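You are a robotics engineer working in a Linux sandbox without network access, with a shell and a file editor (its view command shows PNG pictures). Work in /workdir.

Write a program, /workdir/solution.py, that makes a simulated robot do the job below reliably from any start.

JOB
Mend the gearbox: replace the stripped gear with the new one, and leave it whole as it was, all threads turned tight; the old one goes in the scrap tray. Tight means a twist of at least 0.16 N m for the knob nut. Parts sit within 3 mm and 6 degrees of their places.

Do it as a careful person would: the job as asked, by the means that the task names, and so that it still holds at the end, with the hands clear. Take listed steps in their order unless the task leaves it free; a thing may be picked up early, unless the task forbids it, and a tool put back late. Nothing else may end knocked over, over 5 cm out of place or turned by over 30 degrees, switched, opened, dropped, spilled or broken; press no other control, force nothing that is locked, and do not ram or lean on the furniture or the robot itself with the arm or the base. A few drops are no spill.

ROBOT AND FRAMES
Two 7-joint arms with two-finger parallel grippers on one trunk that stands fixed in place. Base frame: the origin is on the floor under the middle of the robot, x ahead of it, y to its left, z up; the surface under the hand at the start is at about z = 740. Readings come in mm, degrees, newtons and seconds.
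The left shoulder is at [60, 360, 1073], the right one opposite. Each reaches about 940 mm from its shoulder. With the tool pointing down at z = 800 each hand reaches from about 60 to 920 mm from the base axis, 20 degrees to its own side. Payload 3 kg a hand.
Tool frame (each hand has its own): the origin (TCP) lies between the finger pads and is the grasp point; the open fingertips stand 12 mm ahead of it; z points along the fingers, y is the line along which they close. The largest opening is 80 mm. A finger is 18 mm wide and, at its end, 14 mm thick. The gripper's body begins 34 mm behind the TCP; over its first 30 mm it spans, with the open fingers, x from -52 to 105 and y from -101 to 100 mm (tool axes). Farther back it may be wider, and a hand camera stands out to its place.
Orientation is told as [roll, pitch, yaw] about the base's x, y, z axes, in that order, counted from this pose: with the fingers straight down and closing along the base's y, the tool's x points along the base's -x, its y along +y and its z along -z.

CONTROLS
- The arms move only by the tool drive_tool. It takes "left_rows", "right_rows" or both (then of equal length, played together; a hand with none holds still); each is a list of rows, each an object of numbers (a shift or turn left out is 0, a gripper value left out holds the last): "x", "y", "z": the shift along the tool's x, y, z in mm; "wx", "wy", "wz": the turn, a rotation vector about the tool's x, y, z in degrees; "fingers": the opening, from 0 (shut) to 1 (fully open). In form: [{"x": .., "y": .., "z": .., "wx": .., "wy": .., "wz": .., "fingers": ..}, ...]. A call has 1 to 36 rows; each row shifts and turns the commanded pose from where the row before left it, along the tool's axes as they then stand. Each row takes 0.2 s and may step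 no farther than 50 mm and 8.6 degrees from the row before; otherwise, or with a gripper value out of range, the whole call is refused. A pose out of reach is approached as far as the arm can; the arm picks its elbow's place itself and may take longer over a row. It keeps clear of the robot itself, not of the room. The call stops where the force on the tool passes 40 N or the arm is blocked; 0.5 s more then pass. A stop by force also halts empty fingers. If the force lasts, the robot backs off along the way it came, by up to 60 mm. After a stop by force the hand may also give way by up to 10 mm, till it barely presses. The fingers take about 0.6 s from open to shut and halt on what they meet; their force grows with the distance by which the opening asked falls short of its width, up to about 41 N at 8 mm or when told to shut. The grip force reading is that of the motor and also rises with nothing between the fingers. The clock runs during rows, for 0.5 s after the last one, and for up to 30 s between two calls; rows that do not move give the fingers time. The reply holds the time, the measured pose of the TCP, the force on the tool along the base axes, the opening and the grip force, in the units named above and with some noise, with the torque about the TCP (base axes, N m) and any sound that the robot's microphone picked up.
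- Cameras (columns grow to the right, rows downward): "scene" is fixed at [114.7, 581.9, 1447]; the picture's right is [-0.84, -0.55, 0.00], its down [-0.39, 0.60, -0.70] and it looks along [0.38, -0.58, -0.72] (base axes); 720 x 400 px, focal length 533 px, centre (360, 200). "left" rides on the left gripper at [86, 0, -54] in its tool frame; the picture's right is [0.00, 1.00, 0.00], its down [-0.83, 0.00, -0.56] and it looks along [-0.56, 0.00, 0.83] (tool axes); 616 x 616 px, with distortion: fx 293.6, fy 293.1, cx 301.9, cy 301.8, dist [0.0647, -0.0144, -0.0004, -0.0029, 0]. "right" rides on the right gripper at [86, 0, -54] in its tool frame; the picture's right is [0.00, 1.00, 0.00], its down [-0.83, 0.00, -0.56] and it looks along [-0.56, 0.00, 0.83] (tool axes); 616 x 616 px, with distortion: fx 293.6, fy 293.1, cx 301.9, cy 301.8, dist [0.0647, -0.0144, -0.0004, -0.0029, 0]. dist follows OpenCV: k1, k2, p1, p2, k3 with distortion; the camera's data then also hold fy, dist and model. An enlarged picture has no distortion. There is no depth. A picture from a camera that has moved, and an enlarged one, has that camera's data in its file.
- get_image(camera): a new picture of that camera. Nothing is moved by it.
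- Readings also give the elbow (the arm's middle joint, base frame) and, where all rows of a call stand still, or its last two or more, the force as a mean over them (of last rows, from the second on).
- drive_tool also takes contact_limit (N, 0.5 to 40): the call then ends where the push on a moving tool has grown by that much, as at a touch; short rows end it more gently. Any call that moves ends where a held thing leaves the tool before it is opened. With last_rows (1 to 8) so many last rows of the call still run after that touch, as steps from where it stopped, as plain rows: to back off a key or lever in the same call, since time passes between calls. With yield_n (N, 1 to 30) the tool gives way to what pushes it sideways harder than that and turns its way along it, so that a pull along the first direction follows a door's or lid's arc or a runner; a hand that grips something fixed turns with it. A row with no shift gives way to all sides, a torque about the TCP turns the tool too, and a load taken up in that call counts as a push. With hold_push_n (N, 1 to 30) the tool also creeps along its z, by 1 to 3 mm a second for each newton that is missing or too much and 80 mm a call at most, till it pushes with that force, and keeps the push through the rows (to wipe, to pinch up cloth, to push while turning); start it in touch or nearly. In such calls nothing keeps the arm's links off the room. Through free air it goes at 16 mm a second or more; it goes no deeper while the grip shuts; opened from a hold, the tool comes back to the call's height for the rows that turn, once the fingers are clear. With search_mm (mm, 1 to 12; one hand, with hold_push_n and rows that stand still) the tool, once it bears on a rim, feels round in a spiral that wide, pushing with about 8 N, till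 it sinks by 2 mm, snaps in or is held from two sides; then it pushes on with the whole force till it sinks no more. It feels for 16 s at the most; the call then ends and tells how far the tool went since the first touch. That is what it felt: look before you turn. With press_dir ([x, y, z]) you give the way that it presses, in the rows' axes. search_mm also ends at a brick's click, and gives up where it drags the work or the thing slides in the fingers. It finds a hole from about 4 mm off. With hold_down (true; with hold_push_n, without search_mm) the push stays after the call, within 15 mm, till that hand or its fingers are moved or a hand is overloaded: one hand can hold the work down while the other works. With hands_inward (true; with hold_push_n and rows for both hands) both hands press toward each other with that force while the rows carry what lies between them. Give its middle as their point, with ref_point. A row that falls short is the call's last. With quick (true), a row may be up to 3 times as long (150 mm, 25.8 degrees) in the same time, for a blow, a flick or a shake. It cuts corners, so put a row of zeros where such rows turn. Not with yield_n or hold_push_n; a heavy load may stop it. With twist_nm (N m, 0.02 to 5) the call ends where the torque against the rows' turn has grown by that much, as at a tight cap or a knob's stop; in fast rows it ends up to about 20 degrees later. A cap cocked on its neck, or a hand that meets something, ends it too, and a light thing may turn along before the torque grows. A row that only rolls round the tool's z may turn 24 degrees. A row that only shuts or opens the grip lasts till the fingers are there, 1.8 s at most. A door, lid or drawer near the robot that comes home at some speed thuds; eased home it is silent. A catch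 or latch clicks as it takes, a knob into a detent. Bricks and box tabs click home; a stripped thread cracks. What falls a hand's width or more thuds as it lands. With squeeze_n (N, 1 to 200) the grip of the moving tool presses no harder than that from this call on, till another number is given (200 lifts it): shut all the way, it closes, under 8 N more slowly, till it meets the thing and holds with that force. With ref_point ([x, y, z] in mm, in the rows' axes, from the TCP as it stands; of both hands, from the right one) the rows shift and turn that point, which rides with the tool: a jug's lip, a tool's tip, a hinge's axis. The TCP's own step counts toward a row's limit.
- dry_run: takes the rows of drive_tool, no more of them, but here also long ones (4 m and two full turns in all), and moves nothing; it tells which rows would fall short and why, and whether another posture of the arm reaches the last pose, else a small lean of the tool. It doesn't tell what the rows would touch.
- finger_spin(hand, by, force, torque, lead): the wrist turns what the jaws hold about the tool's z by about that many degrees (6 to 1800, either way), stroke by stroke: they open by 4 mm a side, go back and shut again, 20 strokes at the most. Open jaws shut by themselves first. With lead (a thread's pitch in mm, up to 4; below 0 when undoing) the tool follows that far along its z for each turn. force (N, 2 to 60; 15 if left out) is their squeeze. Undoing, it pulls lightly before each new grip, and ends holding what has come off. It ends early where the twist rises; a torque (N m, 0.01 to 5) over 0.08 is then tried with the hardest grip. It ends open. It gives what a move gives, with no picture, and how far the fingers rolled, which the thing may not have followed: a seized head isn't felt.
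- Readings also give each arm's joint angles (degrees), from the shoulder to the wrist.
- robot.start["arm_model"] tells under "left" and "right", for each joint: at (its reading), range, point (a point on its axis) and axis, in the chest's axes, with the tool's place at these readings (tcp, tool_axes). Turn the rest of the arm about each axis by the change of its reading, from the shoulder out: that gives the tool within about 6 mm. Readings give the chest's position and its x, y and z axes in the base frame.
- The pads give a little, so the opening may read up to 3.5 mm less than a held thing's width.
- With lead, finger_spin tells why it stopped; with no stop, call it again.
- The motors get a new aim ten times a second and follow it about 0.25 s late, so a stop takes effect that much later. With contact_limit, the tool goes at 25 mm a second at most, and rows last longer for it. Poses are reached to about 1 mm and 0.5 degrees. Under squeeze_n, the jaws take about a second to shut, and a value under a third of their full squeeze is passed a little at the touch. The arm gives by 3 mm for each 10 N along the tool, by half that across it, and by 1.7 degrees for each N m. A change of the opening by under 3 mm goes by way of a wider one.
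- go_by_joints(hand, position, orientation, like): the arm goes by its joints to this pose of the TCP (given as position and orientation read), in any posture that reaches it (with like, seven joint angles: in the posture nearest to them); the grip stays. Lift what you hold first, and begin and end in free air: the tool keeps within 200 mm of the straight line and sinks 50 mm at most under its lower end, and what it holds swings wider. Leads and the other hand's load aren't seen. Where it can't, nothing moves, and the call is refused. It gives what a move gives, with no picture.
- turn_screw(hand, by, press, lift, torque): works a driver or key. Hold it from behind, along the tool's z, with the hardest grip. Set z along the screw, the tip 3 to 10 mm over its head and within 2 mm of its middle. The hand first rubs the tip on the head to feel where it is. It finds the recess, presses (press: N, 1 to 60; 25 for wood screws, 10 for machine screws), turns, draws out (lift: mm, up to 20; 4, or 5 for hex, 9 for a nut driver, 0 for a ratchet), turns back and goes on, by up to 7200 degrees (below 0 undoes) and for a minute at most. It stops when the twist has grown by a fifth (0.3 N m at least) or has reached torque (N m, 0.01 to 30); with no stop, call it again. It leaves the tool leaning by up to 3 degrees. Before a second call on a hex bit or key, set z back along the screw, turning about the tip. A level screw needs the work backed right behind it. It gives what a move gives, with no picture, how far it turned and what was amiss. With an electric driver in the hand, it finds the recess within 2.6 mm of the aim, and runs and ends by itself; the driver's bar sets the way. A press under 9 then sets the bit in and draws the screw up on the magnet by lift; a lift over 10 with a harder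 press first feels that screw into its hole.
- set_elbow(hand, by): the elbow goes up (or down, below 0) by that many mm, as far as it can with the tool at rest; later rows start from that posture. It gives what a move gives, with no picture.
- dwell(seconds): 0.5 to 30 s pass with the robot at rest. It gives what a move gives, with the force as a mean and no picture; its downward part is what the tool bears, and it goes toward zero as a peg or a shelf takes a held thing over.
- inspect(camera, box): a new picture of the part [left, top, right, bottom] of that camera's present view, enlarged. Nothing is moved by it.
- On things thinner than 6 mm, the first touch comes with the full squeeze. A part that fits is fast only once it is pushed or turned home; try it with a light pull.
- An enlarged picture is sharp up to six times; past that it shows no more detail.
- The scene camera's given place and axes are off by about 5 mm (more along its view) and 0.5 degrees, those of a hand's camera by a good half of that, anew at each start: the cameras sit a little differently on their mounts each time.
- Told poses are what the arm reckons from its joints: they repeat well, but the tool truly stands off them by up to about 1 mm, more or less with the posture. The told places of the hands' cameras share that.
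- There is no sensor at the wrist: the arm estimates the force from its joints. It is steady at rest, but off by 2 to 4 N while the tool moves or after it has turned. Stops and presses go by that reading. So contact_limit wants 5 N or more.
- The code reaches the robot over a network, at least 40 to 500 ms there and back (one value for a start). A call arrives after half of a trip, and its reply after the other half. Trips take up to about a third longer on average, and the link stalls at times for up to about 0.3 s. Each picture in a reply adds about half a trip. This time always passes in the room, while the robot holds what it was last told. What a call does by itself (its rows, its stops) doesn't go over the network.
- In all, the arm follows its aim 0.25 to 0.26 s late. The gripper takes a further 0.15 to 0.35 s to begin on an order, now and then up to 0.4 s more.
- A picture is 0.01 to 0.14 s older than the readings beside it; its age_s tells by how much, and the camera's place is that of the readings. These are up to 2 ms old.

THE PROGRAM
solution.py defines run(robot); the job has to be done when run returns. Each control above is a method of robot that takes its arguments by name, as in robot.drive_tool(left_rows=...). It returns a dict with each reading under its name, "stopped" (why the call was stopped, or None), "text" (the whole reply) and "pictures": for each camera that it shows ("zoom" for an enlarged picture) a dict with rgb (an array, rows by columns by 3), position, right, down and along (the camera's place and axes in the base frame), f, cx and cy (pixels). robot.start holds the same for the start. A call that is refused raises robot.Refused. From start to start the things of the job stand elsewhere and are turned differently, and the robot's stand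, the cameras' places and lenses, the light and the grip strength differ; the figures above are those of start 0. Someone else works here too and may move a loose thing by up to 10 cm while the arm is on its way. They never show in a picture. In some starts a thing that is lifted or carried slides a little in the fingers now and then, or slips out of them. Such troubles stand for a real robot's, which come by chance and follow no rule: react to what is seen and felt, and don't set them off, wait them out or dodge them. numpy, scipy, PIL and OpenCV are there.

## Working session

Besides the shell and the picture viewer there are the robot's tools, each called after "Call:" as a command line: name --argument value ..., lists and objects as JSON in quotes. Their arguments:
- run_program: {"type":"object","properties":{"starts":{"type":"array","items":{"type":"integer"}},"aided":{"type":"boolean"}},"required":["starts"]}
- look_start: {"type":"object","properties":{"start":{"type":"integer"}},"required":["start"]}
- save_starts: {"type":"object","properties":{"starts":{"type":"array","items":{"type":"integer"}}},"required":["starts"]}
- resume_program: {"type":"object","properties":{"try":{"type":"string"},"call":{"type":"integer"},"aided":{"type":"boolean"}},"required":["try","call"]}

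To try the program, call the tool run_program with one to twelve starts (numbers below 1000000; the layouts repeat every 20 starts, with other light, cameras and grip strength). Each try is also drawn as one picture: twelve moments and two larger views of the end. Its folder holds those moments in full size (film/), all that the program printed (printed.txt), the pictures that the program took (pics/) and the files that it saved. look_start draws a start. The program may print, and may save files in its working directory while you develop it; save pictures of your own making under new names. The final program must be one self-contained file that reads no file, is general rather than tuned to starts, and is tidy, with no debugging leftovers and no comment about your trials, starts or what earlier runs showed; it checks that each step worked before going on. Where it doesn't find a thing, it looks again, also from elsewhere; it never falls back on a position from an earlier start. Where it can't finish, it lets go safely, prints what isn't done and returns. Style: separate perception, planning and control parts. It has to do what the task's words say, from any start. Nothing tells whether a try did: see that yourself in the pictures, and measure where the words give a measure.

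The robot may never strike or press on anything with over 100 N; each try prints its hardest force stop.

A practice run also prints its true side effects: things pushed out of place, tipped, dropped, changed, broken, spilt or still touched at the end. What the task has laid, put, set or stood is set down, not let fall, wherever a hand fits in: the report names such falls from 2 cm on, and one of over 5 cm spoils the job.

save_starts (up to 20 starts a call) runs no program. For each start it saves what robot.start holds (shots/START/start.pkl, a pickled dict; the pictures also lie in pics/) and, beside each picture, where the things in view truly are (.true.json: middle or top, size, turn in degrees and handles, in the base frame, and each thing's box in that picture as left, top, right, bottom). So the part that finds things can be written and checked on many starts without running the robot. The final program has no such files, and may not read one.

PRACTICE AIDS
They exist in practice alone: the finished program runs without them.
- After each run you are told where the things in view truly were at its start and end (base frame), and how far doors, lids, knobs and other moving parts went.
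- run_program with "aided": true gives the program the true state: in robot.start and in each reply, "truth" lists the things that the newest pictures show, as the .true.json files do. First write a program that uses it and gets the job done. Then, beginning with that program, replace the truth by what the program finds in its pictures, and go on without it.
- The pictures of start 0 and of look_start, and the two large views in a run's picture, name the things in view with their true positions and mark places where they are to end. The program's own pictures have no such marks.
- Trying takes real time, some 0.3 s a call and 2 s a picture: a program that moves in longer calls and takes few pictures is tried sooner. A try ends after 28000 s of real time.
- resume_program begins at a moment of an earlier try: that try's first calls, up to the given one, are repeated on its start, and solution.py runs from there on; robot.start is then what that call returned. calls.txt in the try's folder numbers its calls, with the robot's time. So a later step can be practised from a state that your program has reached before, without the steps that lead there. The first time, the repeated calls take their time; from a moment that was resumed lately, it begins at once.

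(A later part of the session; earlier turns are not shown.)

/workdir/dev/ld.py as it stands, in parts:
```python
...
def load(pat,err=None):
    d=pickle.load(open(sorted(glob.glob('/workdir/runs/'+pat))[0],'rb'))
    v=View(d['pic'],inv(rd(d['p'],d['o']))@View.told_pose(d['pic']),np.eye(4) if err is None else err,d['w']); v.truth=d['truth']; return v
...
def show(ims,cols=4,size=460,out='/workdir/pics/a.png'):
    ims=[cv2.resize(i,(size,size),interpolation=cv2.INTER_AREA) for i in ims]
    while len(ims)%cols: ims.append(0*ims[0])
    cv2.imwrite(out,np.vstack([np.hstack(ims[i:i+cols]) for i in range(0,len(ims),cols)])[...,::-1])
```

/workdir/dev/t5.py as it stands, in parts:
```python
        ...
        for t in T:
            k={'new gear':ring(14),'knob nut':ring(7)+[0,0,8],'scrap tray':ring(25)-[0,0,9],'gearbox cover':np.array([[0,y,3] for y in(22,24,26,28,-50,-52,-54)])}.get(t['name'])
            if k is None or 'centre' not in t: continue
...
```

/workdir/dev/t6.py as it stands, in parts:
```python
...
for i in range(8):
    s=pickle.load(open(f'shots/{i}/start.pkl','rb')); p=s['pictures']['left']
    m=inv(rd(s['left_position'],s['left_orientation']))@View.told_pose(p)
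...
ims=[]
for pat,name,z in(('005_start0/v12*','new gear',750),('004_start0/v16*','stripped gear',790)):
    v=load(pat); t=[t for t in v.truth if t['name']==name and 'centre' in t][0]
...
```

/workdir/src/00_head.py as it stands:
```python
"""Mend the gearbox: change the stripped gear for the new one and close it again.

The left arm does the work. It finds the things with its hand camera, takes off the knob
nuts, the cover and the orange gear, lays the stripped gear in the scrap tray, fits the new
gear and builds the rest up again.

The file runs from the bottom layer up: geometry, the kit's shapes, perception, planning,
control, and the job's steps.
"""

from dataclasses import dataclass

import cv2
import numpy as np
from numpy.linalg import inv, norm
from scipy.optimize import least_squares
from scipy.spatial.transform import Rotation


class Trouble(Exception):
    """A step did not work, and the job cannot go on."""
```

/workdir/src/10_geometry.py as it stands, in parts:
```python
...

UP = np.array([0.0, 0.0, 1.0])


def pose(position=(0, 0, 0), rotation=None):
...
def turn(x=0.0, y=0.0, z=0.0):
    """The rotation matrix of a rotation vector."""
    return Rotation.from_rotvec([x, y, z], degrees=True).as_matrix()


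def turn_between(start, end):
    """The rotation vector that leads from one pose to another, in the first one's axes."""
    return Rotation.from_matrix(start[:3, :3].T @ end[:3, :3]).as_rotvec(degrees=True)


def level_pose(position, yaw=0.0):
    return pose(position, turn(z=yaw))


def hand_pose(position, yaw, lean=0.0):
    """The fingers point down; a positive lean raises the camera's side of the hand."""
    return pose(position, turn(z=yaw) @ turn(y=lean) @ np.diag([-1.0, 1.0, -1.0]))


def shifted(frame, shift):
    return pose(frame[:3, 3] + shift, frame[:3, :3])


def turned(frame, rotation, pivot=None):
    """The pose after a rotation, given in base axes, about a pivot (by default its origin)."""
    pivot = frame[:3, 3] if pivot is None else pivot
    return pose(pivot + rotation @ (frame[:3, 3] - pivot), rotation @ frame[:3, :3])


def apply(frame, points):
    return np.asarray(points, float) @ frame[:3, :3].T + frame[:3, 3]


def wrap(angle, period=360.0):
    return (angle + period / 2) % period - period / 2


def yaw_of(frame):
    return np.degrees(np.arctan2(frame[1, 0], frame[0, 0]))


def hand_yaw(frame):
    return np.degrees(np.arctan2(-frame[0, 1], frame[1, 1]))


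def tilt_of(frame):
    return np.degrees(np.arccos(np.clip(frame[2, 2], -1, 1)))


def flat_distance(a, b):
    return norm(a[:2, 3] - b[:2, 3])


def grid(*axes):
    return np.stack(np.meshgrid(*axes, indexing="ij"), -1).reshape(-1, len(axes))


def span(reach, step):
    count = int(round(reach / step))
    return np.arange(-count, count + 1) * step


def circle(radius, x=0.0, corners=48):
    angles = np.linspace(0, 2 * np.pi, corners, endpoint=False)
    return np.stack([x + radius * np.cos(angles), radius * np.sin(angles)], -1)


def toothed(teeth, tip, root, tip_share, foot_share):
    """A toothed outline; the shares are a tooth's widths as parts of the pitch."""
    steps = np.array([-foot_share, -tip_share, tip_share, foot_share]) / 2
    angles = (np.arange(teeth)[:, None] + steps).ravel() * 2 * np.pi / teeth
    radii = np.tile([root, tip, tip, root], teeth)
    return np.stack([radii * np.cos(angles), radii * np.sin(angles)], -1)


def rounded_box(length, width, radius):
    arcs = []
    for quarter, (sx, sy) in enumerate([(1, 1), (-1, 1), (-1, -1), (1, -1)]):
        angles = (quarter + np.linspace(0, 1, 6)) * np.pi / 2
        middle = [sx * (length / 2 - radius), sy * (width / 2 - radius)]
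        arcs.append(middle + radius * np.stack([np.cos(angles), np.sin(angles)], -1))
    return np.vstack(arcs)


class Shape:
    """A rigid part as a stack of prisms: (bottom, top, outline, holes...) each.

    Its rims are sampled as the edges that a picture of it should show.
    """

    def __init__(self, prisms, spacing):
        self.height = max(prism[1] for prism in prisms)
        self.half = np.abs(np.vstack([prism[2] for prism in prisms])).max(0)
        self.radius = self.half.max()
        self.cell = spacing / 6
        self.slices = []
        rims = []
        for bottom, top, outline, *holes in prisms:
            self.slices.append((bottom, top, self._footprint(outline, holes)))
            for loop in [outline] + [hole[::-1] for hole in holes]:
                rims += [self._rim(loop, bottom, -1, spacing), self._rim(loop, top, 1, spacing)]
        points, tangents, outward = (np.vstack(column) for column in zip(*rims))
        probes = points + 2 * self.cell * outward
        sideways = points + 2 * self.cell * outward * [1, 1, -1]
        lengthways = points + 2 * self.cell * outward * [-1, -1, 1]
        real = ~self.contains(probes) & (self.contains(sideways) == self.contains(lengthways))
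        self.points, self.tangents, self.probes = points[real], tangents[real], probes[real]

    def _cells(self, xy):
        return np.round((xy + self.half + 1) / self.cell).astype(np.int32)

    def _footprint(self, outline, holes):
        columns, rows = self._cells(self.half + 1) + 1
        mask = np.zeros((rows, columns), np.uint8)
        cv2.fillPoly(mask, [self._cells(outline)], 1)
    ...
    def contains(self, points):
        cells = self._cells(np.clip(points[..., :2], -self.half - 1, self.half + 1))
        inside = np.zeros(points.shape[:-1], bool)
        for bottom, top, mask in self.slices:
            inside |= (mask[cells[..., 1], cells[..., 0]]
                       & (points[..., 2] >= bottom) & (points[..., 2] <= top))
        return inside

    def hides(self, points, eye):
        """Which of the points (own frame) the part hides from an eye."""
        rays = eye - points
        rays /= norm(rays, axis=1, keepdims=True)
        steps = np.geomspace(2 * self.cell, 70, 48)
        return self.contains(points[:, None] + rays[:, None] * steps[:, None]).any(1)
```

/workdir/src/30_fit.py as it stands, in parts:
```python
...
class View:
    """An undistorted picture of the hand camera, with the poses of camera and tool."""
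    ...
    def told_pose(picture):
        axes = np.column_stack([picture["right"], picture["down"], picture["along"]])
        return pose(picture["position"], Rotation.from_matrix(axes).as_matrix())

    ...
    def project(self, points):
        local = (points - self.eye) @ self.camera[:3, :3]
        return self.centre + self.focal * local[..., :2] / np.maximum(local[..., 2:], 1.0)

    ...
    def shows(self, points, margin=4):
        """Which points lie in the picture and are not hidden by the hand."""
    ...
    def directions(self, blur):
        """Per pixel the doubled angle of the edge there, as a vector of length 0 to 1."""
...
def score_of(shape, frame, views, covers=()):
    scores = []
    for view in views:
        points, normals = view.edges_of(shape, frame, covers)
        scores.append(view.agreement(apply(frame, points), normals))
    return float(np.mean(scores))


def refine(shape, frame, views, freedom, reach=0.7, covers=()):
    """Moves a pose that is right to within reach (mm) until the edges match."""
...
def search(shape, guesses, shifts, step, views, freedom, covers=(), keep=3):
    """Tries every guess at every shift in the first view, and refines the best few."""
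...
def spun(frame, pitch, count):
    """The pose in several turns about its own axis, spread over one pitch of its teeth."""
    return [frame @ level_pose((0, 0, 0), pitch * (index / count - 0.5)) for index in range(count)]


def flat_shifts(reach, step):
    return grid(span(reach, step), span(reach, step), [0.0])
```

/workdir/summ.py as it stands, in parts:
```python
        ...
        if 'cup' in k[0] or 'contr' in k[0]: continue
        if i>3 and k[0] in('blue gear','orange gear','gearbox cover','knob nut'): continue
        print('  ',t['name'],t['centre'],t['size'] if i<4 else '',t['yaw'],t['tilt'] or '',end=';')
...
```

View /workdir/pics/a.png

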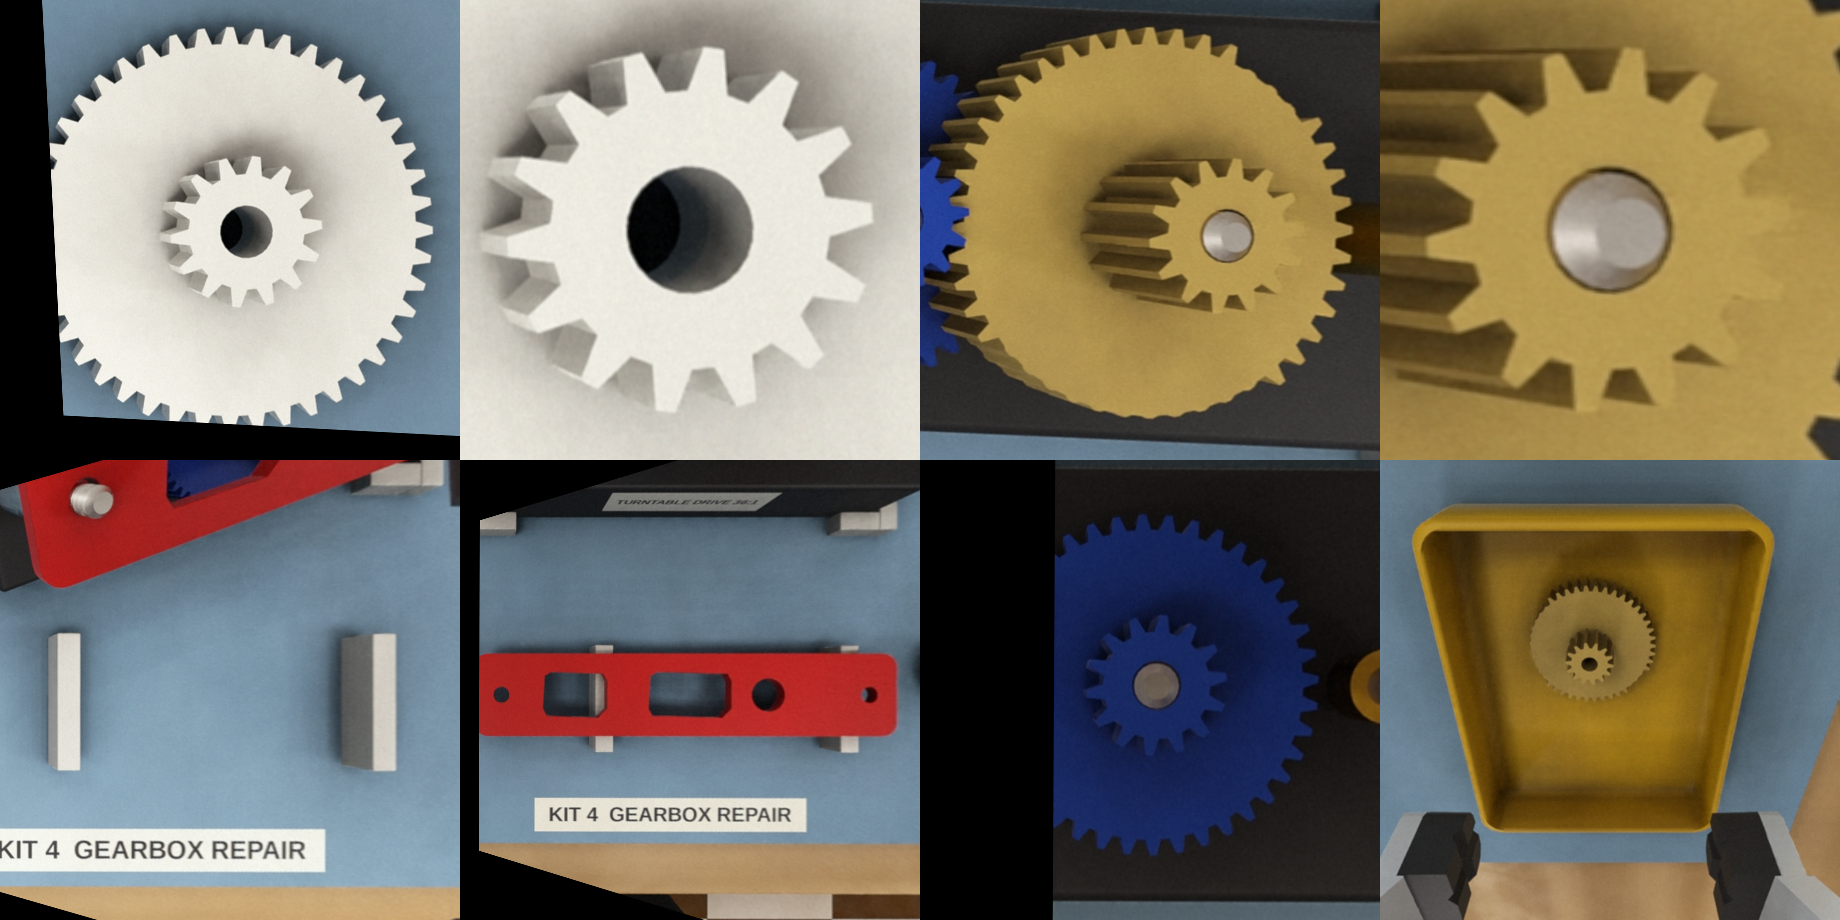

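```bash
cd /workdir && python - <<'E'
import re
s=open('src/10_geometry.py').read()
s=s.replace('''def flat_distance(a, b):''','''def unspun(frame):
    """The pose with the same origin and z axis that is not turned about that axis."""
    hinge = np.cross(UP, frame[:3, 2])
    return pose(frame[:3, 3], turn(*hinge / (norm(hinge) + 1e-12) * tilt_of(frame)))


def distance(a, b):
    return norm(a[:3, 3] - b[:3, 3])


def flat_distance(a, b):''')
s=s.replace('''def rounded_box(length, width, radius):''','''def rounded_box(length, width, radius, x=0.0):''').replace("middle = [sx * (length / 2 - radius),","middle = [x + sx * (length / 2 - radius),")
s=s.replace('''    Its rims are sampled as the edges that a picture of it should show.
''','''    Its rims are sampled as the edges that a picture of it should show, and its skin as the
    points that the hand has to keep clear of.
''')
s=s.replace('''probes[real]

''','''probes[real]
        tops = grid(span(self.half[0], 4), span(self.half[1], 4), [prism[1] for prism in prisms])
        self.skin = np.vstack([self.points[::int(np.ceil(2 / spacing))], tops[self.contains(tops)]])

    def middle(self, frame):
        return apply(frame, UP * self.height / 2)

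''')
s=s.replace('''    def hides(self, points, eye):''','''    def shades(self, points):
        """Which points lie under or over the part."""
        return np.any([self.contains(points * [1, 1, 0] + top * UP) for _, top, _ in self.slices], 0)

    def hides(self, points, eye):''')
s=s.replace('''def hand_yaw(frame):
    return np.degrees(np.arctan2(-frame[0, 1], frame[1, 1]))''','''def hand_yaw(frame):
    """The hand's yaw, counted so that the wrist never has to pass its stop."""
    return EASY_YAW + wrap(np.degrees(np.arctan2(-frame[0, 1], frame[1, 1])) - EASY_YAW)''')
s=s.replace('''UP = np.array([0.0, 0.0, 1.0])
''','''UP = np.array([0.0, 0.0, 1.0])
EASY_YAW = -90.0              # the hand's yaw in the middle of the wrist's range
''')
open('src/10_geometry.py','w').write(s)
s=open('src/00_head.py').read()
s=s.rstrip('\n')+'''


class Mishap(Exception):
    """A part has slipped or is not where it should be; its step can be tried again."""


'''
open('src/00_head.py','w').write(s)
E
cat > src/20_kit.py <<'E'
# ======================================================================================
# The kit and the hand: shapes, colours, and how the parts go together
# ======================================================================================

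@dataclass(frozen=True)
class Colour:
    hue: float
    spread: float
    saturation: tuple
    darkest: float

    def covers(self, hsv):
        hue, saturation, value = np.moveaxis(hsv, -1, 0)
        tinted = (np.abs(wrap(hue - self.hue)) <= self.spread) | (saturation < 0.15)
        return (tinted & (saturation >= self.saturation[0]) & (saturation <= self.saturation[1])
                & (value >= self.darkest))


RED = Colour(357, 14, (0.55, 1.0), 0.10)
ORANGE = Colour(21, 10, (0.65, 1.0), 0.15)
TAN = Colour(47, 9, (0.30, 0.70), 0.20)
YELLOW = Colour(50, 10, (0.50, 1.0), 0.15)
GREEN = Colour(125, 45, (0.30, 1.0), 0.08)
BLUE = Colour(228, 15, (0.65, 1.0), 0.10)
WHITE = Colour(45, 90, (0.0, 0.30), 0.45)
GREY = Colour(0, 180, (0.0, 0.30), 0.0)
BOARD_BLUE = Colour(208, 25, (0.18, 0.60), 0.22)
BOARD_RGB = np.array([105.0, 135.0, 160.0])     # pictures are balanced so that the board has this


@dataclass(frozen=True, eq=False)
class Kind:
    """What a sort of thing looks like, and where the fingers hold it."""

    shape: Shape
    colour: Colour
    detail: float                 # the size of its finest features
    teeth: int = 0                # of a round thing's outline
    has_pinion: bool = False
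    good_score: float = 0.5       # a fit of its edges is believed from this score on
    grip_width: float = 0.0
    grip_heights: tuple = ()      # of the fingertips over its foot, the best first


def wheel(teeth):
    """The outline of a gear of module 1."""
    return toothed(teeth, teeth / 2 + 1, teeth / 2 - 0.9, 0.25, 0.65)


def pin(collar, radius, length):
    """A shaft or stud with a chamfered tip; its origin is on the collar that a part rests on."""
    return Shape([(-60, 0, circle(collar)), (0, length - 1, circle(radius)),
                  (0, length, circle(radius - 1))], 0.35)


BORE = circle(2.75)
GEAR_SHAPE = Shape([(0, 8, wheel(44), BORE), (8, 19, wheel(14), BORE)], 0.5)

NEW_GEAR = Kind(GEAR_SHAPE, WHITE, 0.6, teeth=44, has_pinion=True, grip_width=14, grip_heights=(9.5, 12))
OLD_GEAR = Kind(GEAR_SHAPE, TAN, 0.6, teeth=44, has_pinion=True, good_score=0.33, grip_width=14,
                grip_heights=(9.5, 12))
ORANGE_GEAR = Kind(Shape([(0, 8, wheel(48), BORE), (8, 24, circle(6.05), BORE)], 0.5), ORANGE, 0.6,
                   teeth=48, grip_width=12, grip_heights=(9.5, 15))
BLUE_GEAR = Kind(Shape([(0, 8, circle(21)), (8, 20, circle(8))], 1.0), BLUE, 1.0)
NUT = Kind(Shape([(3.2, 16, toothed(12, 13, 11.8, 0.22, 0.63), circle(3.13))], 0.4), GREEN, 0.6,
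           teeth=12, grip_width=24.5, grip_heights=(3, 7))
COVER = Kind(Shape([(0, 5, rounded_box(184, 36, 6), circle(3.4, -80), circle(3.4, 80), circle(7, 36),
                     rounded_box(27, 19, 4, -48.5), rounded_box(36, 19, 4, 2))], 1.0), RED, 1.2,
             grip_width=35, grip_heights=(-7, 1.3))
TRAY = Kind(Shape([(0, 4, rounded_box(130, 100, 8)),
                   (4, 26, rounded_box(130, 100, 8), rounded_box(124, 94, 6))], 2.0), YELLOW, 1.5,
            good_score=0.35)
RAILS = Kind(Shape([(0, 12, rounded_box(8, 48, 0.5, x)) for x in (-55, 55)], 1.0), WHITE, 1.2,
             good_score=0.4)
HOUSING = Kind(Shape([(0, 12, rounded_box(200, 72, 1)), (0, 26, rounded_box(184, 58, 2)),
                      (26, 42, circle(8, -50)), (26, 60, circle(2.5, 5)), (26, 66.4, circle(2.5, 36)),
                      *[(26, top, circle(radius, x)) for x in (-80, 80) for top, radius in ((61, 7), (73, 3))]],
                     2.0), GREY, 2.0)


@dataclass(frozen=True, eq=False)
class Seat:
    """A part's place in the gearbox, whose x axis runs along it from the middle of its foot."""

    pin: Shape
    places: tuple                 # of the pins that the part slides over, along x
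    height: float

    def pose(self, gearbox):
        return gearbox @ pose((np.mean(self.places), 0, self.height))


MIDDLE_SEAT = Seat(pin(4.55, 2.5, 20), (5,), 40)
ORANGE_SEAT = Seat(pin(4.55, 2.5, 16.4), (36,), 50)
COVER_SEAT = Seat(pin(7, 3, 12), (-80, 80), 61)
NUT_SEATS = [Seat(pin(3.4, 3, 7), (x,), 66) for x in (-80, 80)]
BLUE_GEAR_PLACE = pose((-24, 0, 30))

THREAD_PITCH = 1.0
THREAD_LENGTH = 6.0
TRAY_FLOOR = 4.0
BOARD_THICKNESS = 10.0
TABLE_HEIGHT = 740.0          # roughly, as the job's description gives it
LEAFLET_LEAN = 0.34           # how far it leans back for each mm of height
LEAFLET_HEIGHT = 270.0


@dataclass(eq=False)
class Thing:
    name: str
    kind: Kind
    seat: Seat = None
    pose: np.ndarray = None       # where it was last seen or left


FINGER_REACH = 12.0           # of the fingertips beyond the TCP
FULL_OPENING = 80.0
PALM_BOX = np.array([[-24.0, -101, -100], [24, 101, -35]])
BODY_BOXES = np.array([       # lowest and highest corner in tool axes
    [[-20, -101, -100], [20, 101, -34]],        # palm
    [[-28, -60, -100], [30, 60, -41]],          # the palm's waist
    [[-52, -32, -100], [-20, 32, -45]],         # motor housing
    [[-40, -46, -100], [-20, 46, -45]],
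    [[30, -27, -100], [62, 27, -62]],           # camera bracket
    [[62, -27, -100], [112, 27, -48]],          # camera
    [[-55, -55, -260], [55, 55, -100]],         # wrist
], float)


def finger_boxes(opening):
    """Boxes round the fingers, which flare outward."""
    boxes = []
    for half_width, inner, outer, back, front in ((9.5, 0, 14.5, -12, 12), (10.5, 3, 28, -36, -10)):
        box = np.array([[-half_width, opening / 2 + inner, back], [half_width, opening / 2 + outer, front]])
        boxes += [box, np.sort(box * [1, -1, 1], axis=0)]
    return boxes


E
cat > src/40_eye.py <<'E'
# ======================================================================================
# Perception: finding and measuring things
# ======================================================================================

MAP_CELL = 2.0                # maps show the arm's work area from above
MAP_X = np.arange(200.0, 900.0, MAP_CELL)
MAP_Y = np.arange(-460.0, 680.0, MAP_CELL)


def map_cells(points):
    cells = np.round((points[:, :2] - [MAP_X[0], MAP_Y[0]]) / MAP_CELL).astype(int)
    return tuple(np.clip(cells, 0, [len(MAP_X) - 1, len(MAP_Y) - 1]).T)


def disc(diameter):
    size = int(diameter / MAP_CELL) | 1
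    return cv2.getStructuringElement(cv2.MORPH_ELLIPSE, (size, size))


def stencil(shape, yaw):
    """A filter that answers to a patch with the shape's outline."""
    offsets = span(norm(shape.half) + 12, MAP_CELL)
    inside = shape.shades(grid(offsets, offsets, [0.0]) @ turn(z=yaw))
    inside = inside.reshape(len(offsets), -1).astype(np.float32)
    border = cv2.dilate(inside, disc(20)) - inside
    return inside / inside.sum() - 0.7 * border / border.sum()


def likely_places(kind, mask, level, count=3):
    """Poses at which a map of the kind's colour shows its outline, the likeliest first."""
    yaws = [0.0] if kind.teeth else np.arange(0.0, 180.0, 5.0)
    scores = np.array([cv2.filter2D(mask.astype(np.float32), -1, stencil(kind.shape, yaw),
                                    borderType=cv2.BORDER_CONSTANT) for yaw in yaws])
    best = scores.max(0)
    for _ in range(count):
        row, column = np.unravel_index(best.argmax(), best.shape)
        if best[row, column] < 0.35:
            return
        yield level_pose((MAP_X[row], MAP_Y[column], level), yaws[scores[:, row, column].argmax()])
        cv2.circle(best, (int(column), int(row)), int(1.2 * kind.shape.radius / MAP_CELL), 0, -1)


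def spins(kind, guess):
    """The turns of a guess that a search has to try."""
    return spun(guess, 360 / kind.teeth, 6) if kind.teeth else spun(guess, 12, 8)


def match(kind, guesses, shifts, views, freedom, covers=()):
    """The best fit of a kind of thing near the guesses."""
    guesses = [spin for guess in guesses for spin in spins(kind, guess)]
    fit = search(kind.shape, guesses, shifts, kind.detail, views, freedom, covers)
    if kind.has_pinion:
        whole_teeth = spun(fit.pose, 180, kind.teeth // 2)
        best = max(whole_teeth, key=lambda frame: score_of(kind.shape, frame, views[:1]))
        fit = refine(kind.shape, best, views, freedom, covers=covers)
    return fit


class Eye:
    """The hand's camera. It looks from wherever the arm stands."""

    def __init__(self, robot, arm):
        self.robot, self.arm = robot, arm
        lens = robot.start["pictures"][arm.side]
        self.size = lens["rgb"].shape[0]
        self.matrix = np.array([[lens["f"], 0, lens["cx"]], [0, lens.get("fy", lens["f"]), lens["cy"]], [0, 0, 1]])
        self.distortion = np.array(lens.get("dist", np.zeros(5)), float)
        self.mount = inv(arm.pose) @ View.told_pose(lens)
        self.mount_error = np.eye(4)
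        self.gains = np.ones(3)

    def _take(self, box):
        reply = self.robot.inspect(camera=self.arm.side, box=[int(edge) for edge in box])
        return View(reply["pictures"]["zoom"], self.mount, self.mount_error, self.arm.opening)

    def wide_view(self):
        return self._take([0, 0, self.size, self.size])

    def close_view(self, points, margin):
        """An enlarged picture that shows the points, and a margin (mm) round them."""
        local = apply(inv(self.arm.pose @ self.mount @ self.mount_error), points)
        depths = np.maximum(local[:, 2:], 20.0)
        rays = np.column_stack([np.clip(local[:, :2] / depths, -1.1, 1.1), np.ones(len(local))])
        pixels = cv2.projectPoints(rays, np.zeros(3), np.zeros(3), self.matrix, self.distortion)[0][:, 0]
        half = np.ptp(pixels, axis=0).max() / 2 + margin * self.matrix[0, 0] / depths.mean()
        half = int(np.clip(half, self.size / 14, self.size / 2))
        middle = np.clip(np.round((pixels.min(0) + pixels.max(0)) / 2), half, self.size - half)
        return self._take([*(middle - half), *(middle + half)])

    def colour_map(self, view, colour, level):
        """Which cells of the map, laid at this height, show the colour."""
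        points = grid(MAP_X, MAP_Y, [level])
        pixels = view.project(points).reshape(len(MAP_X), len(MAP_Y), 2).astype(np.float32)
        rgb = cv2.remap(view.rgb, pixels[..., 0], pixels[..., 1], cv2.INTER_LINEAR)
        mask = colour.covers(self._hsv(rgb))
        mask[mask] = view.shows(points[mask.ravel()])
        return mask

    def _hsv(self, rgb):
        return cv2.cvtColor((rgb * self.gains / 255).astype(np.float32), cv2.COLOR_RGB2HSV)

    @staticmethod
    def _samples(view, points):
        pixels = np.round(view.project(points[view.shows(points)])).astype(int)
        return view.rgb[pixels[:, 1], pixels[:, 0]]

    def _believes(self, kind, fit, view):
        """Whether the edges match well, and the thing has its colour."""
        samples = self._samples(view, apply(fit.pose, kind.shape.skin * [0.85, 0.85, 1]))
        return (fit.score >= kind.good_score and len(samples) > 20
                and kind.colour.covers(self._hsv(samples[None])).mean() > 0.2)

    def balance_colours(self, view, gearbox):
        """Takes the board beside the gearbox as the measure of the light's colour."""
        samples = self._samples(view, apply(gearbox, grid(span(150, 10), [-85, -75, -65, -55, 85, 95], [0.0])))
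        self.gains = BOARD_RGB / np.maximum(np.median(samples, axis=0), 1)

    def calibrate(self, sightings, spacing):
        """Works out how the camera truly sits on the hand, and returns where two marks are.

        The marks lie at one height, a known spacing apart. A sighting is (view, which mark,
        where the view put it).
        """
        def misses(unknowns):
            error, marks = pose(unknowns[:3], turn(*unknowns[3:6])), unknowns[6:].reshape(2, 3)
            between = marks[1] - marks[0]
            terms = [unknowns[:3] / 4, unknowns[3:6] / 0.4, [(norm(between) - spacing) / 0.3, between[2] / 0.3]]
            for view, mark, point in sightings:
                seen = apply(inv(view.camera), point)
                miss = apply(inv(view.told @ error), marks[mark]) - seen
                depth_miss = seen * (miss @ seen) / (seen @ seen)
                terms.append((miss - 0.8 * depth_miss) / 0.25)
            return np.concatenate(terms)

        marks = [np.mean([point for _, mark, point in sightings if mark == index], 0) for index in (0, 1)]
        solved = least_squares(misses, np.concatenate([np.zeros(6), *marks]), loss="soft_l1", f_scale=2)
        if np.median(np.abs(solved.fun)) > 3:
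            raise Trouble("the pictures of the gearbox do not agree with each other")
        self.mount_error = pose(solved.x[:3], turn(*solved.x[3:6]))
        return solved.x[6:].reshape(2, 3)

    def examine(self, kind, guesses, reach, freedom=FREE, covers=()):
        """The thing's pose, if it lies within reach of a guess, and the view that was taken."""
        view = self.close_view(apply(guesses[0], kind.shape.skin), reach + 3)
        fit = match(kind, guesses, flat_shifts(reach, kind.detail), [view], freedom, covers)
        return (fit.pose if self._believes(kind, fit, view) else None), view

    def spot(self, kind, view, level, taken=()):
        """Looks through a wide view for a thing that stands at about this height.

        Things at the poses in taken are passed over.
        """
        mask = self.colour_map(view, kind.colour, level + kind.shape.height / 2)
        for guess in likely_places(kind, mask, level, 3 + len(taken)):
            if any(flat_distance(guess, other) < kind.shape.radius for other in taken):
                continue
            guesses = [guess] if kind.teeth else spun(guess, 360, 2)
            found, _ = self.examine(kind, guesses, 8 * kind.detail, LEVEL)
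            if found is not None:
                return found
        return None

    def in_hand(self, kind, guess):
        """The pose of the thing between the fingers, which may have slid or swung there."""
        view = self.close_view(apply(guess, kind.shape.skin), 8)
        axes, tcp = view.tool[:3, :3], view.tool[:3, 3]
        fits = []
        for reach, swings in ((1.8, [0.0]), (8.0, span(28, 7))):
            guesses = [turned(guess, turn(*swing * axes[:, 1]), tcp) for swing in swings]
            slides = span(reach, kind.detail)
            shifts = grid(slides, span(kind.detail, kind.detail), slides) @ axes.T
            fits.append(match(kind, guesses, shifts, [view], FREE))
            if fits[-1].score > 1.2 * kind.good_score:
                break
        fit = max(fits, key=lambda each: each.score)
        return fit.pose if fit.score >= 0.8 * kind.good_score else None

    def pin_view(self, shape, guess):
        return self.close_view(apply(guess, [[0, 0, 0], [0, 0, shape.height]]), shape.radius + 8)

    @staticmethod
    def locate_pin(shape, guess, views, covers):
        """The place of a shaft or stud that views from two sides show, or None."""
        for reach in (2.5, 7.0):
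            fit = search(shape, [shifted(guess, UP * rise) for rise in (0, -0.8, 0.8)],
                         flat_shifts(reach, 0.4), 0.5, views, (0, 1, 2), covers)
            if fit.score > 0.35:
                return fit.pose[:3, 3]
        return None

    def bare_board(self, views, level):
        """A map of how far each cell lies inside the bare part of the board."""
        bare = np.any([self.colour_map(view, BOARD_BLUE, level) for view in views], 0)
        return MAP_CELL * cv2.distanceTransform(cv2.medianBlur(bare.astype(np.uint8), 3), cv2.DIST_L2, 5)

    def leaflet_foot(self, views, gearbox):
        """A pose on the line where the leaflet stands, its x axis away from the gearbox, or None."""
        level = gearbox[2, 3] - BOARD_THICKNESS
        paper = np.any([self.colour_map(view, WHITE, level) for view in views], 0)
        paper = (paper & (MAP_X > gearbox[0, 3])[:, None]).astype(np.uint8)
        paper = cv2.morphologyEx(cv2.morphologyEx(paper, cv2.MORPH_CLOSE, disc(10)), cv2.MORPH_OPEN, disc(70))
        outlines = cv2.findContours(paper, cv2.RETR_EXTERNAL, cv2.CHAIN_APPROX_NONE)[0]
        if not outlines:
            return None
        columns, rows = max(outlines, key=cv2.contourArea)[:, 0].T
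        rim = np.column_stack([MAP_X[rows], MAP_Y[columns]]) - gearbox[:2, 3]
        gaps = np.percentile(rim @ circle(1.0, corners=360).T, 3, axis=0)
        return level_pose((*gearbox[:2, 3], level), gaps.argmax()) @ pose((gaps.max(), 0, 0))


E
cat > src/50_plan.py <<'E'
# ======================================================================================
# Planning: where the hand has room
# ======================================================================================

SHOULDER = np.array([60.0, 360.0])
EASY_REACH = (360.0, 760.0)   # from the shoulder, seen from above
AMPLE_ROOM = 9.0
TRAVEL_ROOM = 12.0
HAND_TURNS = span(120, 15)
HAND_LEANS = (0, 4, -4, 8, -8, 14, -14, 20, -20)


def gap_to(boxes, points):
    """The least distance between some boxes and some points."""
    gaps = [norm(np.maximum(np.maximum(low - points, points - high), 0), axis=1) for low, high in boxes]
    return np.min(gaps, initial=100.0)


def lowest_point(boxes, tool):
    return min(apply(tool, grid(*box.T))[:, 2].min() for box in boxes)


def strain(tool):
    """What a pose costs in twist of the wrist and stretch of the arm, weighed as mm of room."""
    reach = norm(tool[:2, 3] - SHOULDER)
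    twist = abs(hand_yaw(tool) - EASY_YAW)
    return twist / 90 + max(twist - 110, 0) / 5 + abs(reach - np.clip(reach, *EASY_REACH)) / 8


def working_opening(kind):
    return kind.grip_width + 18


class Bench:
    """What is known of the things on the table, and the plans that follow from it."""

    def __init__(self):
        self.housing = Thing("gearbox", HOUSING)
        self.nuts = [Thing("knob nut", NUT, seat) for seat in NUT_SEATS]
        self.cover = Thing("cover", COVER, COVER_SEAT)
        self.orange_gear = Thing("orange gear", ORANGE_GEAR, ORANGE_SEAT)
        self.old_gear = Thing("stripped gear", OLD_GEAR, MIDDLE_SEAT)
        self.new_gear = Thing("new gear", NEW_GEAR, MIDDLE_SEAT)
        self.blue_gear = Thing("blue gear", BLUE_GEAR)
        self.tray = Thing("scrap tray", TRAY)
        self.rails = Thing("cover rest", RAILS)
        self.things = [self.housing, *self.nuts, self.cover, self.orange_gear, self.old_gear,
                       self.new_gear, self.blue_gear, self.tray, self.rails]
        self.leaflet = np.empty((0, 3))
        self.bare = None

    @property
    def gearbox(self):
        return self.housing.pose

    @property
    def level(self):
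        """The height of the board."""
        return self.gearbox[2, 3]

    def note_gearbox(self, gearbox):
        """Enters the gearbox, still whole, at this pose."""
        self.housing.pose = gearbox
        self.blue_gear.pose = gearbox @ BLUE_GEAR_PLACE
        for thing in (*self.nuts, self.cover, self.orange_gear, self.old_gear):
            thing.pose = thing.seat.pose(gearbox)

    def note_leaflet(self, foot):
        points = grid([-3.0], span(400, 8), np.arange(0, LEAFLET_HEIGHT, 6))
        points[:, 0] += LEAFLET_LEAN * points[:, 2]
        self.leaflet = apply(foot, points)

    def others(self, *without):
        return [thing for thing in self.things if thing not in without and thing.pose is not None]

    def is_seated(self, thing):
        seat = thing.seat.pose(self.gearbox)
        return (flat_distance(thing.pose, seat) < 3.5 and abs(thing.pose[2, 3] - seat[2, 3]) < 2.0
                and tilt_of(thing.pose) < 4.0)

    def is_in_tray(self, thing):
        x, y, z = apply(inv(self.tray.pose), thing.pose[:3, 3])
        return bool((np.abs([x, y]) < TRAY.shape.half - thing.kind.shape.radius).all()) and z < TRAY_FLOOR + 6

    def obstacles(self, without):
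        return np.vstack([self.leaflet] + [apply(thing.pose, thing.kind.shape.skin)
                                           for thing in self.others(without)])

    @staticmethod
    def _near(points, tool):
        """The points within the hand's sweep, in tool axes."""
        return apply(inv(tool), points[norm(points[:, :2] - tool[:2, 3], axis=1) < 170])

    def _roomiest(self, options, thing, floor):
        """Of options (cost, tool pose) for handling a thing, the pose with most room for its cost."""
        points = self.obstacles(thing)
        fingers = finger_boxes(working_opening(thing.kind))
        best, best_merit = None, -np.inf
        for cost, tool in sorted(options, key=lambda option: option[0]):
            if AMPLE_ROOM - cost <= best_merit:
                break
            near = self._near(points, tool)
            finger_room = min(gap_to(fingers, near), 2 * (lowest_point(fingers, tool) - floor))
            body_room = min(gap_to(BODY_BOXES, near), lowest_point(BODY_BOXES, tool) - self.level)
            room = min(body_room, 4 * finger_room, AMPLE_ROOM)
            if room > 1 and room - cost > best_merit:
                best, best_merit = tool, room - cost
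        return best

    def grasp(self, thing):
        """The tool's pose for taking a thing from where it lies."""
        kind = thing.kind
        base = pose(thing.pose[:3, 3]) if tilt_of(thing.pose) < 3 else unspun(thing.pose)
        if kind.teeth:
            stances = grid(EASY_YAW + HAND_TURNS, HAND_LEANS)
        else:
            stances = grid(yaw_of(inv(base) @ thing.pose) + np.array([0, 180]), [0])
        options = []
        for rank, height in enumerate(kind.grip_heights):
            for yaw, lean in stances:
                hand = hand_pose((0, 0, 0), yaw, lean)
                tool = base @ shifted(hand, UP * (height - lowest_point(finger_boxes(0), hand)))
                options.append((strain(tool) + abs(lean) / 7 + 1.5 * rank, tool))
        floor = min(self.level, thing.pose[2, 3] + 1)
        tool = self._roomiest(options, thing, floor)
        if tool is None:
            raise Trouble(f"the hand has no room to take the {thing.name}")
        return tool

    def placing(self, thing, grip, places):
        """The tool's pose that puts a thing, held at grip, at the best of some (cost, pose), or None."""
        options = []
        for cost, place in places:
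            tool = place @ inv(grip)
            twists = EASY_YAW + HAND_TURNS - hand_yaw(tool) if thing.kind.teeth else [0.0]
            tools = [turned(tool, turn(z=twist), place[:3, 3]) for twist in twists]
            options += [(cost + strain(each), each) for each in tools]
        return self._roomiest(options, thing, -np.inf)

    def parking_places(self, thing, shunned=()):
        """Free places for a part near its seat, as (cost, pose); the cover has its rails."""
        shape = thing.kind.shape
        home = thing.seat.pose(self.gearbox)
        taken = cKDTree(self.obstacles(thing)[:, :2])
        places = []
        for spot in grid(span(330, 15), span(180, 15), [0.0]):
            place = self.gearbox @ pose(spot)
            outline = apply(place, shape.skin[::4])
            if self.bare[map_cells(outline)].min() > 14 and all(distance(place, bad) > 60 for bad in shunned):
                elbow_room = taken.query(outline[:, :2])[0].min()
                if elbow_room > 20:
                    places.append((flat_distance(place, home) / 80 + max(55 - elbow_room, 0) / 10, place))
        if thing is self.cover and self.rails.pose is not None and not shunned:
            rest = shifted(self.rails.pose, UP * RAILS.shape.height)
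            places += [(-10.0, place) for place in spun(rest, 360, 2) if self._is_free(shape, place, thing)]
        return sorted(places, key=lambda entry: entry[0])[:150]

    def _is_free(self, shape, place, thing):
        box = np.array([[*-shape.half, 0], [*shape.half, shape.height]])
        return all(gap_to([box], apply(inv(place) @ other.pose, other.kind.shape.skin)) > 5
                   for other in self.others(thing, self.rails))

    def tray_places(self):
        return [(norm(spot[:2]) / 25, self.tray.pose @ pose(spot))
                for spot in grid(span(30, 10), span(14, 7), [TRAY_FLOOR])]

    def travel_height(self, start, end, opening, load, grip):
        """The lowest height at which the hand and its load pass freely from one pose to another."""
        boxes = [*BODY_BOXES, *finger_boxes(opening)]
        if load is not None:
            held = apply(grip, load.kind.shape.skin)
            boxes.append(np.array([held.min(0), held.max(0)]))
        points = self.obstacles(load)
        path = [start, *poses_between(start, end, 15.0, 8.0)]
        height = max(start[2, 3], end[2, 3])
        for tool in path:
            while gap_to(boxes, self._near(points, at_height(tool, height))) < TRAVEL_ROOM:
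                height += 4
        return height

    def calibration_poses(self):
        """Poses that show the knob nuts from well-spread directions."""
        stances = (((0, 30, 140), 90, 0), ((-45, 0, 150), 0, 24), ((-45, 0, 140), 0, 0),
                   ((-70, 0, 150), 0, -22), ((0, -30, 140), -90, 0))
        return [self.gearbox @ hand_pose(*stance) for stance in stances]

    def lookout(self, point, height=250.0):
        """A pose within easy reach from which the camera looks down on a point's surroundings."""
        tool = hand_pose((*point[:2], self.level + height), EASY_YAW)
        offset = apply(tool, (0.4 * height - 65, 0, 0))[:2] - SHOULDER
        tool[:2, 3] = SHOULDER + offset * np.clip(norm(offset), *EASY_REACH) / norm(offset)
        return tool

    def survey_poses(self):
        return [self.lookout(self.gearbox[:3, 3] + (0, offset, 0)) for offset in (-200, 20, 240)]

    def pin_viewpoints(self, tool, seat, place):
        """Two poses that show a pin past the part which the tool is to put on its seat."""
        height = tool[2, 3] - seat.height + HOUSING.shape.height + 24
        level_hand = hand_pose((*place[:2], height), hand_yaw(tool))
        return [pose(apply(level_hand, (-30, side, 0)), tool[:3, :3]) for side in (-40, 40)]


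E
python - <<'E'
s=open('/workdir/src/10_geometry.py').read()
s=s.replace('''def turned(frame''','''def at_height(frame, height):
    return shifted(frame, UP * (height - frame[2, 3]))


def turned(frame''')
s=s.replace('''def grid(*axes):''','''def poses_between(start, end, step, twist):
    """Hand poses on a straight way to end, no farther apart than step (mm) and twist (degrees)."""
    yaws = hand_yaw(start), hand_yaw(end)
    first, last = turned(start, turn(z=-yaws[0])), turned(end, turn(z=-yaws[1]))
    lean = turn_between(first, last)
    count = int(max(distance(start, end) / step, (abs(yaws[1] - yaws[0]) + norm(lean)) / twist)) + 1
    return [pose(start[:3, 3] + share * (end[:3, 3] - start[:3, 3]),
                 turn(z=yaws[0] + share * (yaws[1] - yaws[0])) @ first[:3, :3] @ turn(*share * lean))
            for share in np.arange(1, count + 1) / count]


def grid(*axes):''')
open('/workdir/src/10_geometry.py','w').write(s)
s=open('/workdir/src/00_head.py').read()
s=s.replace("from scipy.spatial.transform","from scipy.spatial import cKDTree\nfrom scipy.spatial.transform")
open('/workdir/src/00_head.py','w').write(s)
E
```

```text
(no output)
```

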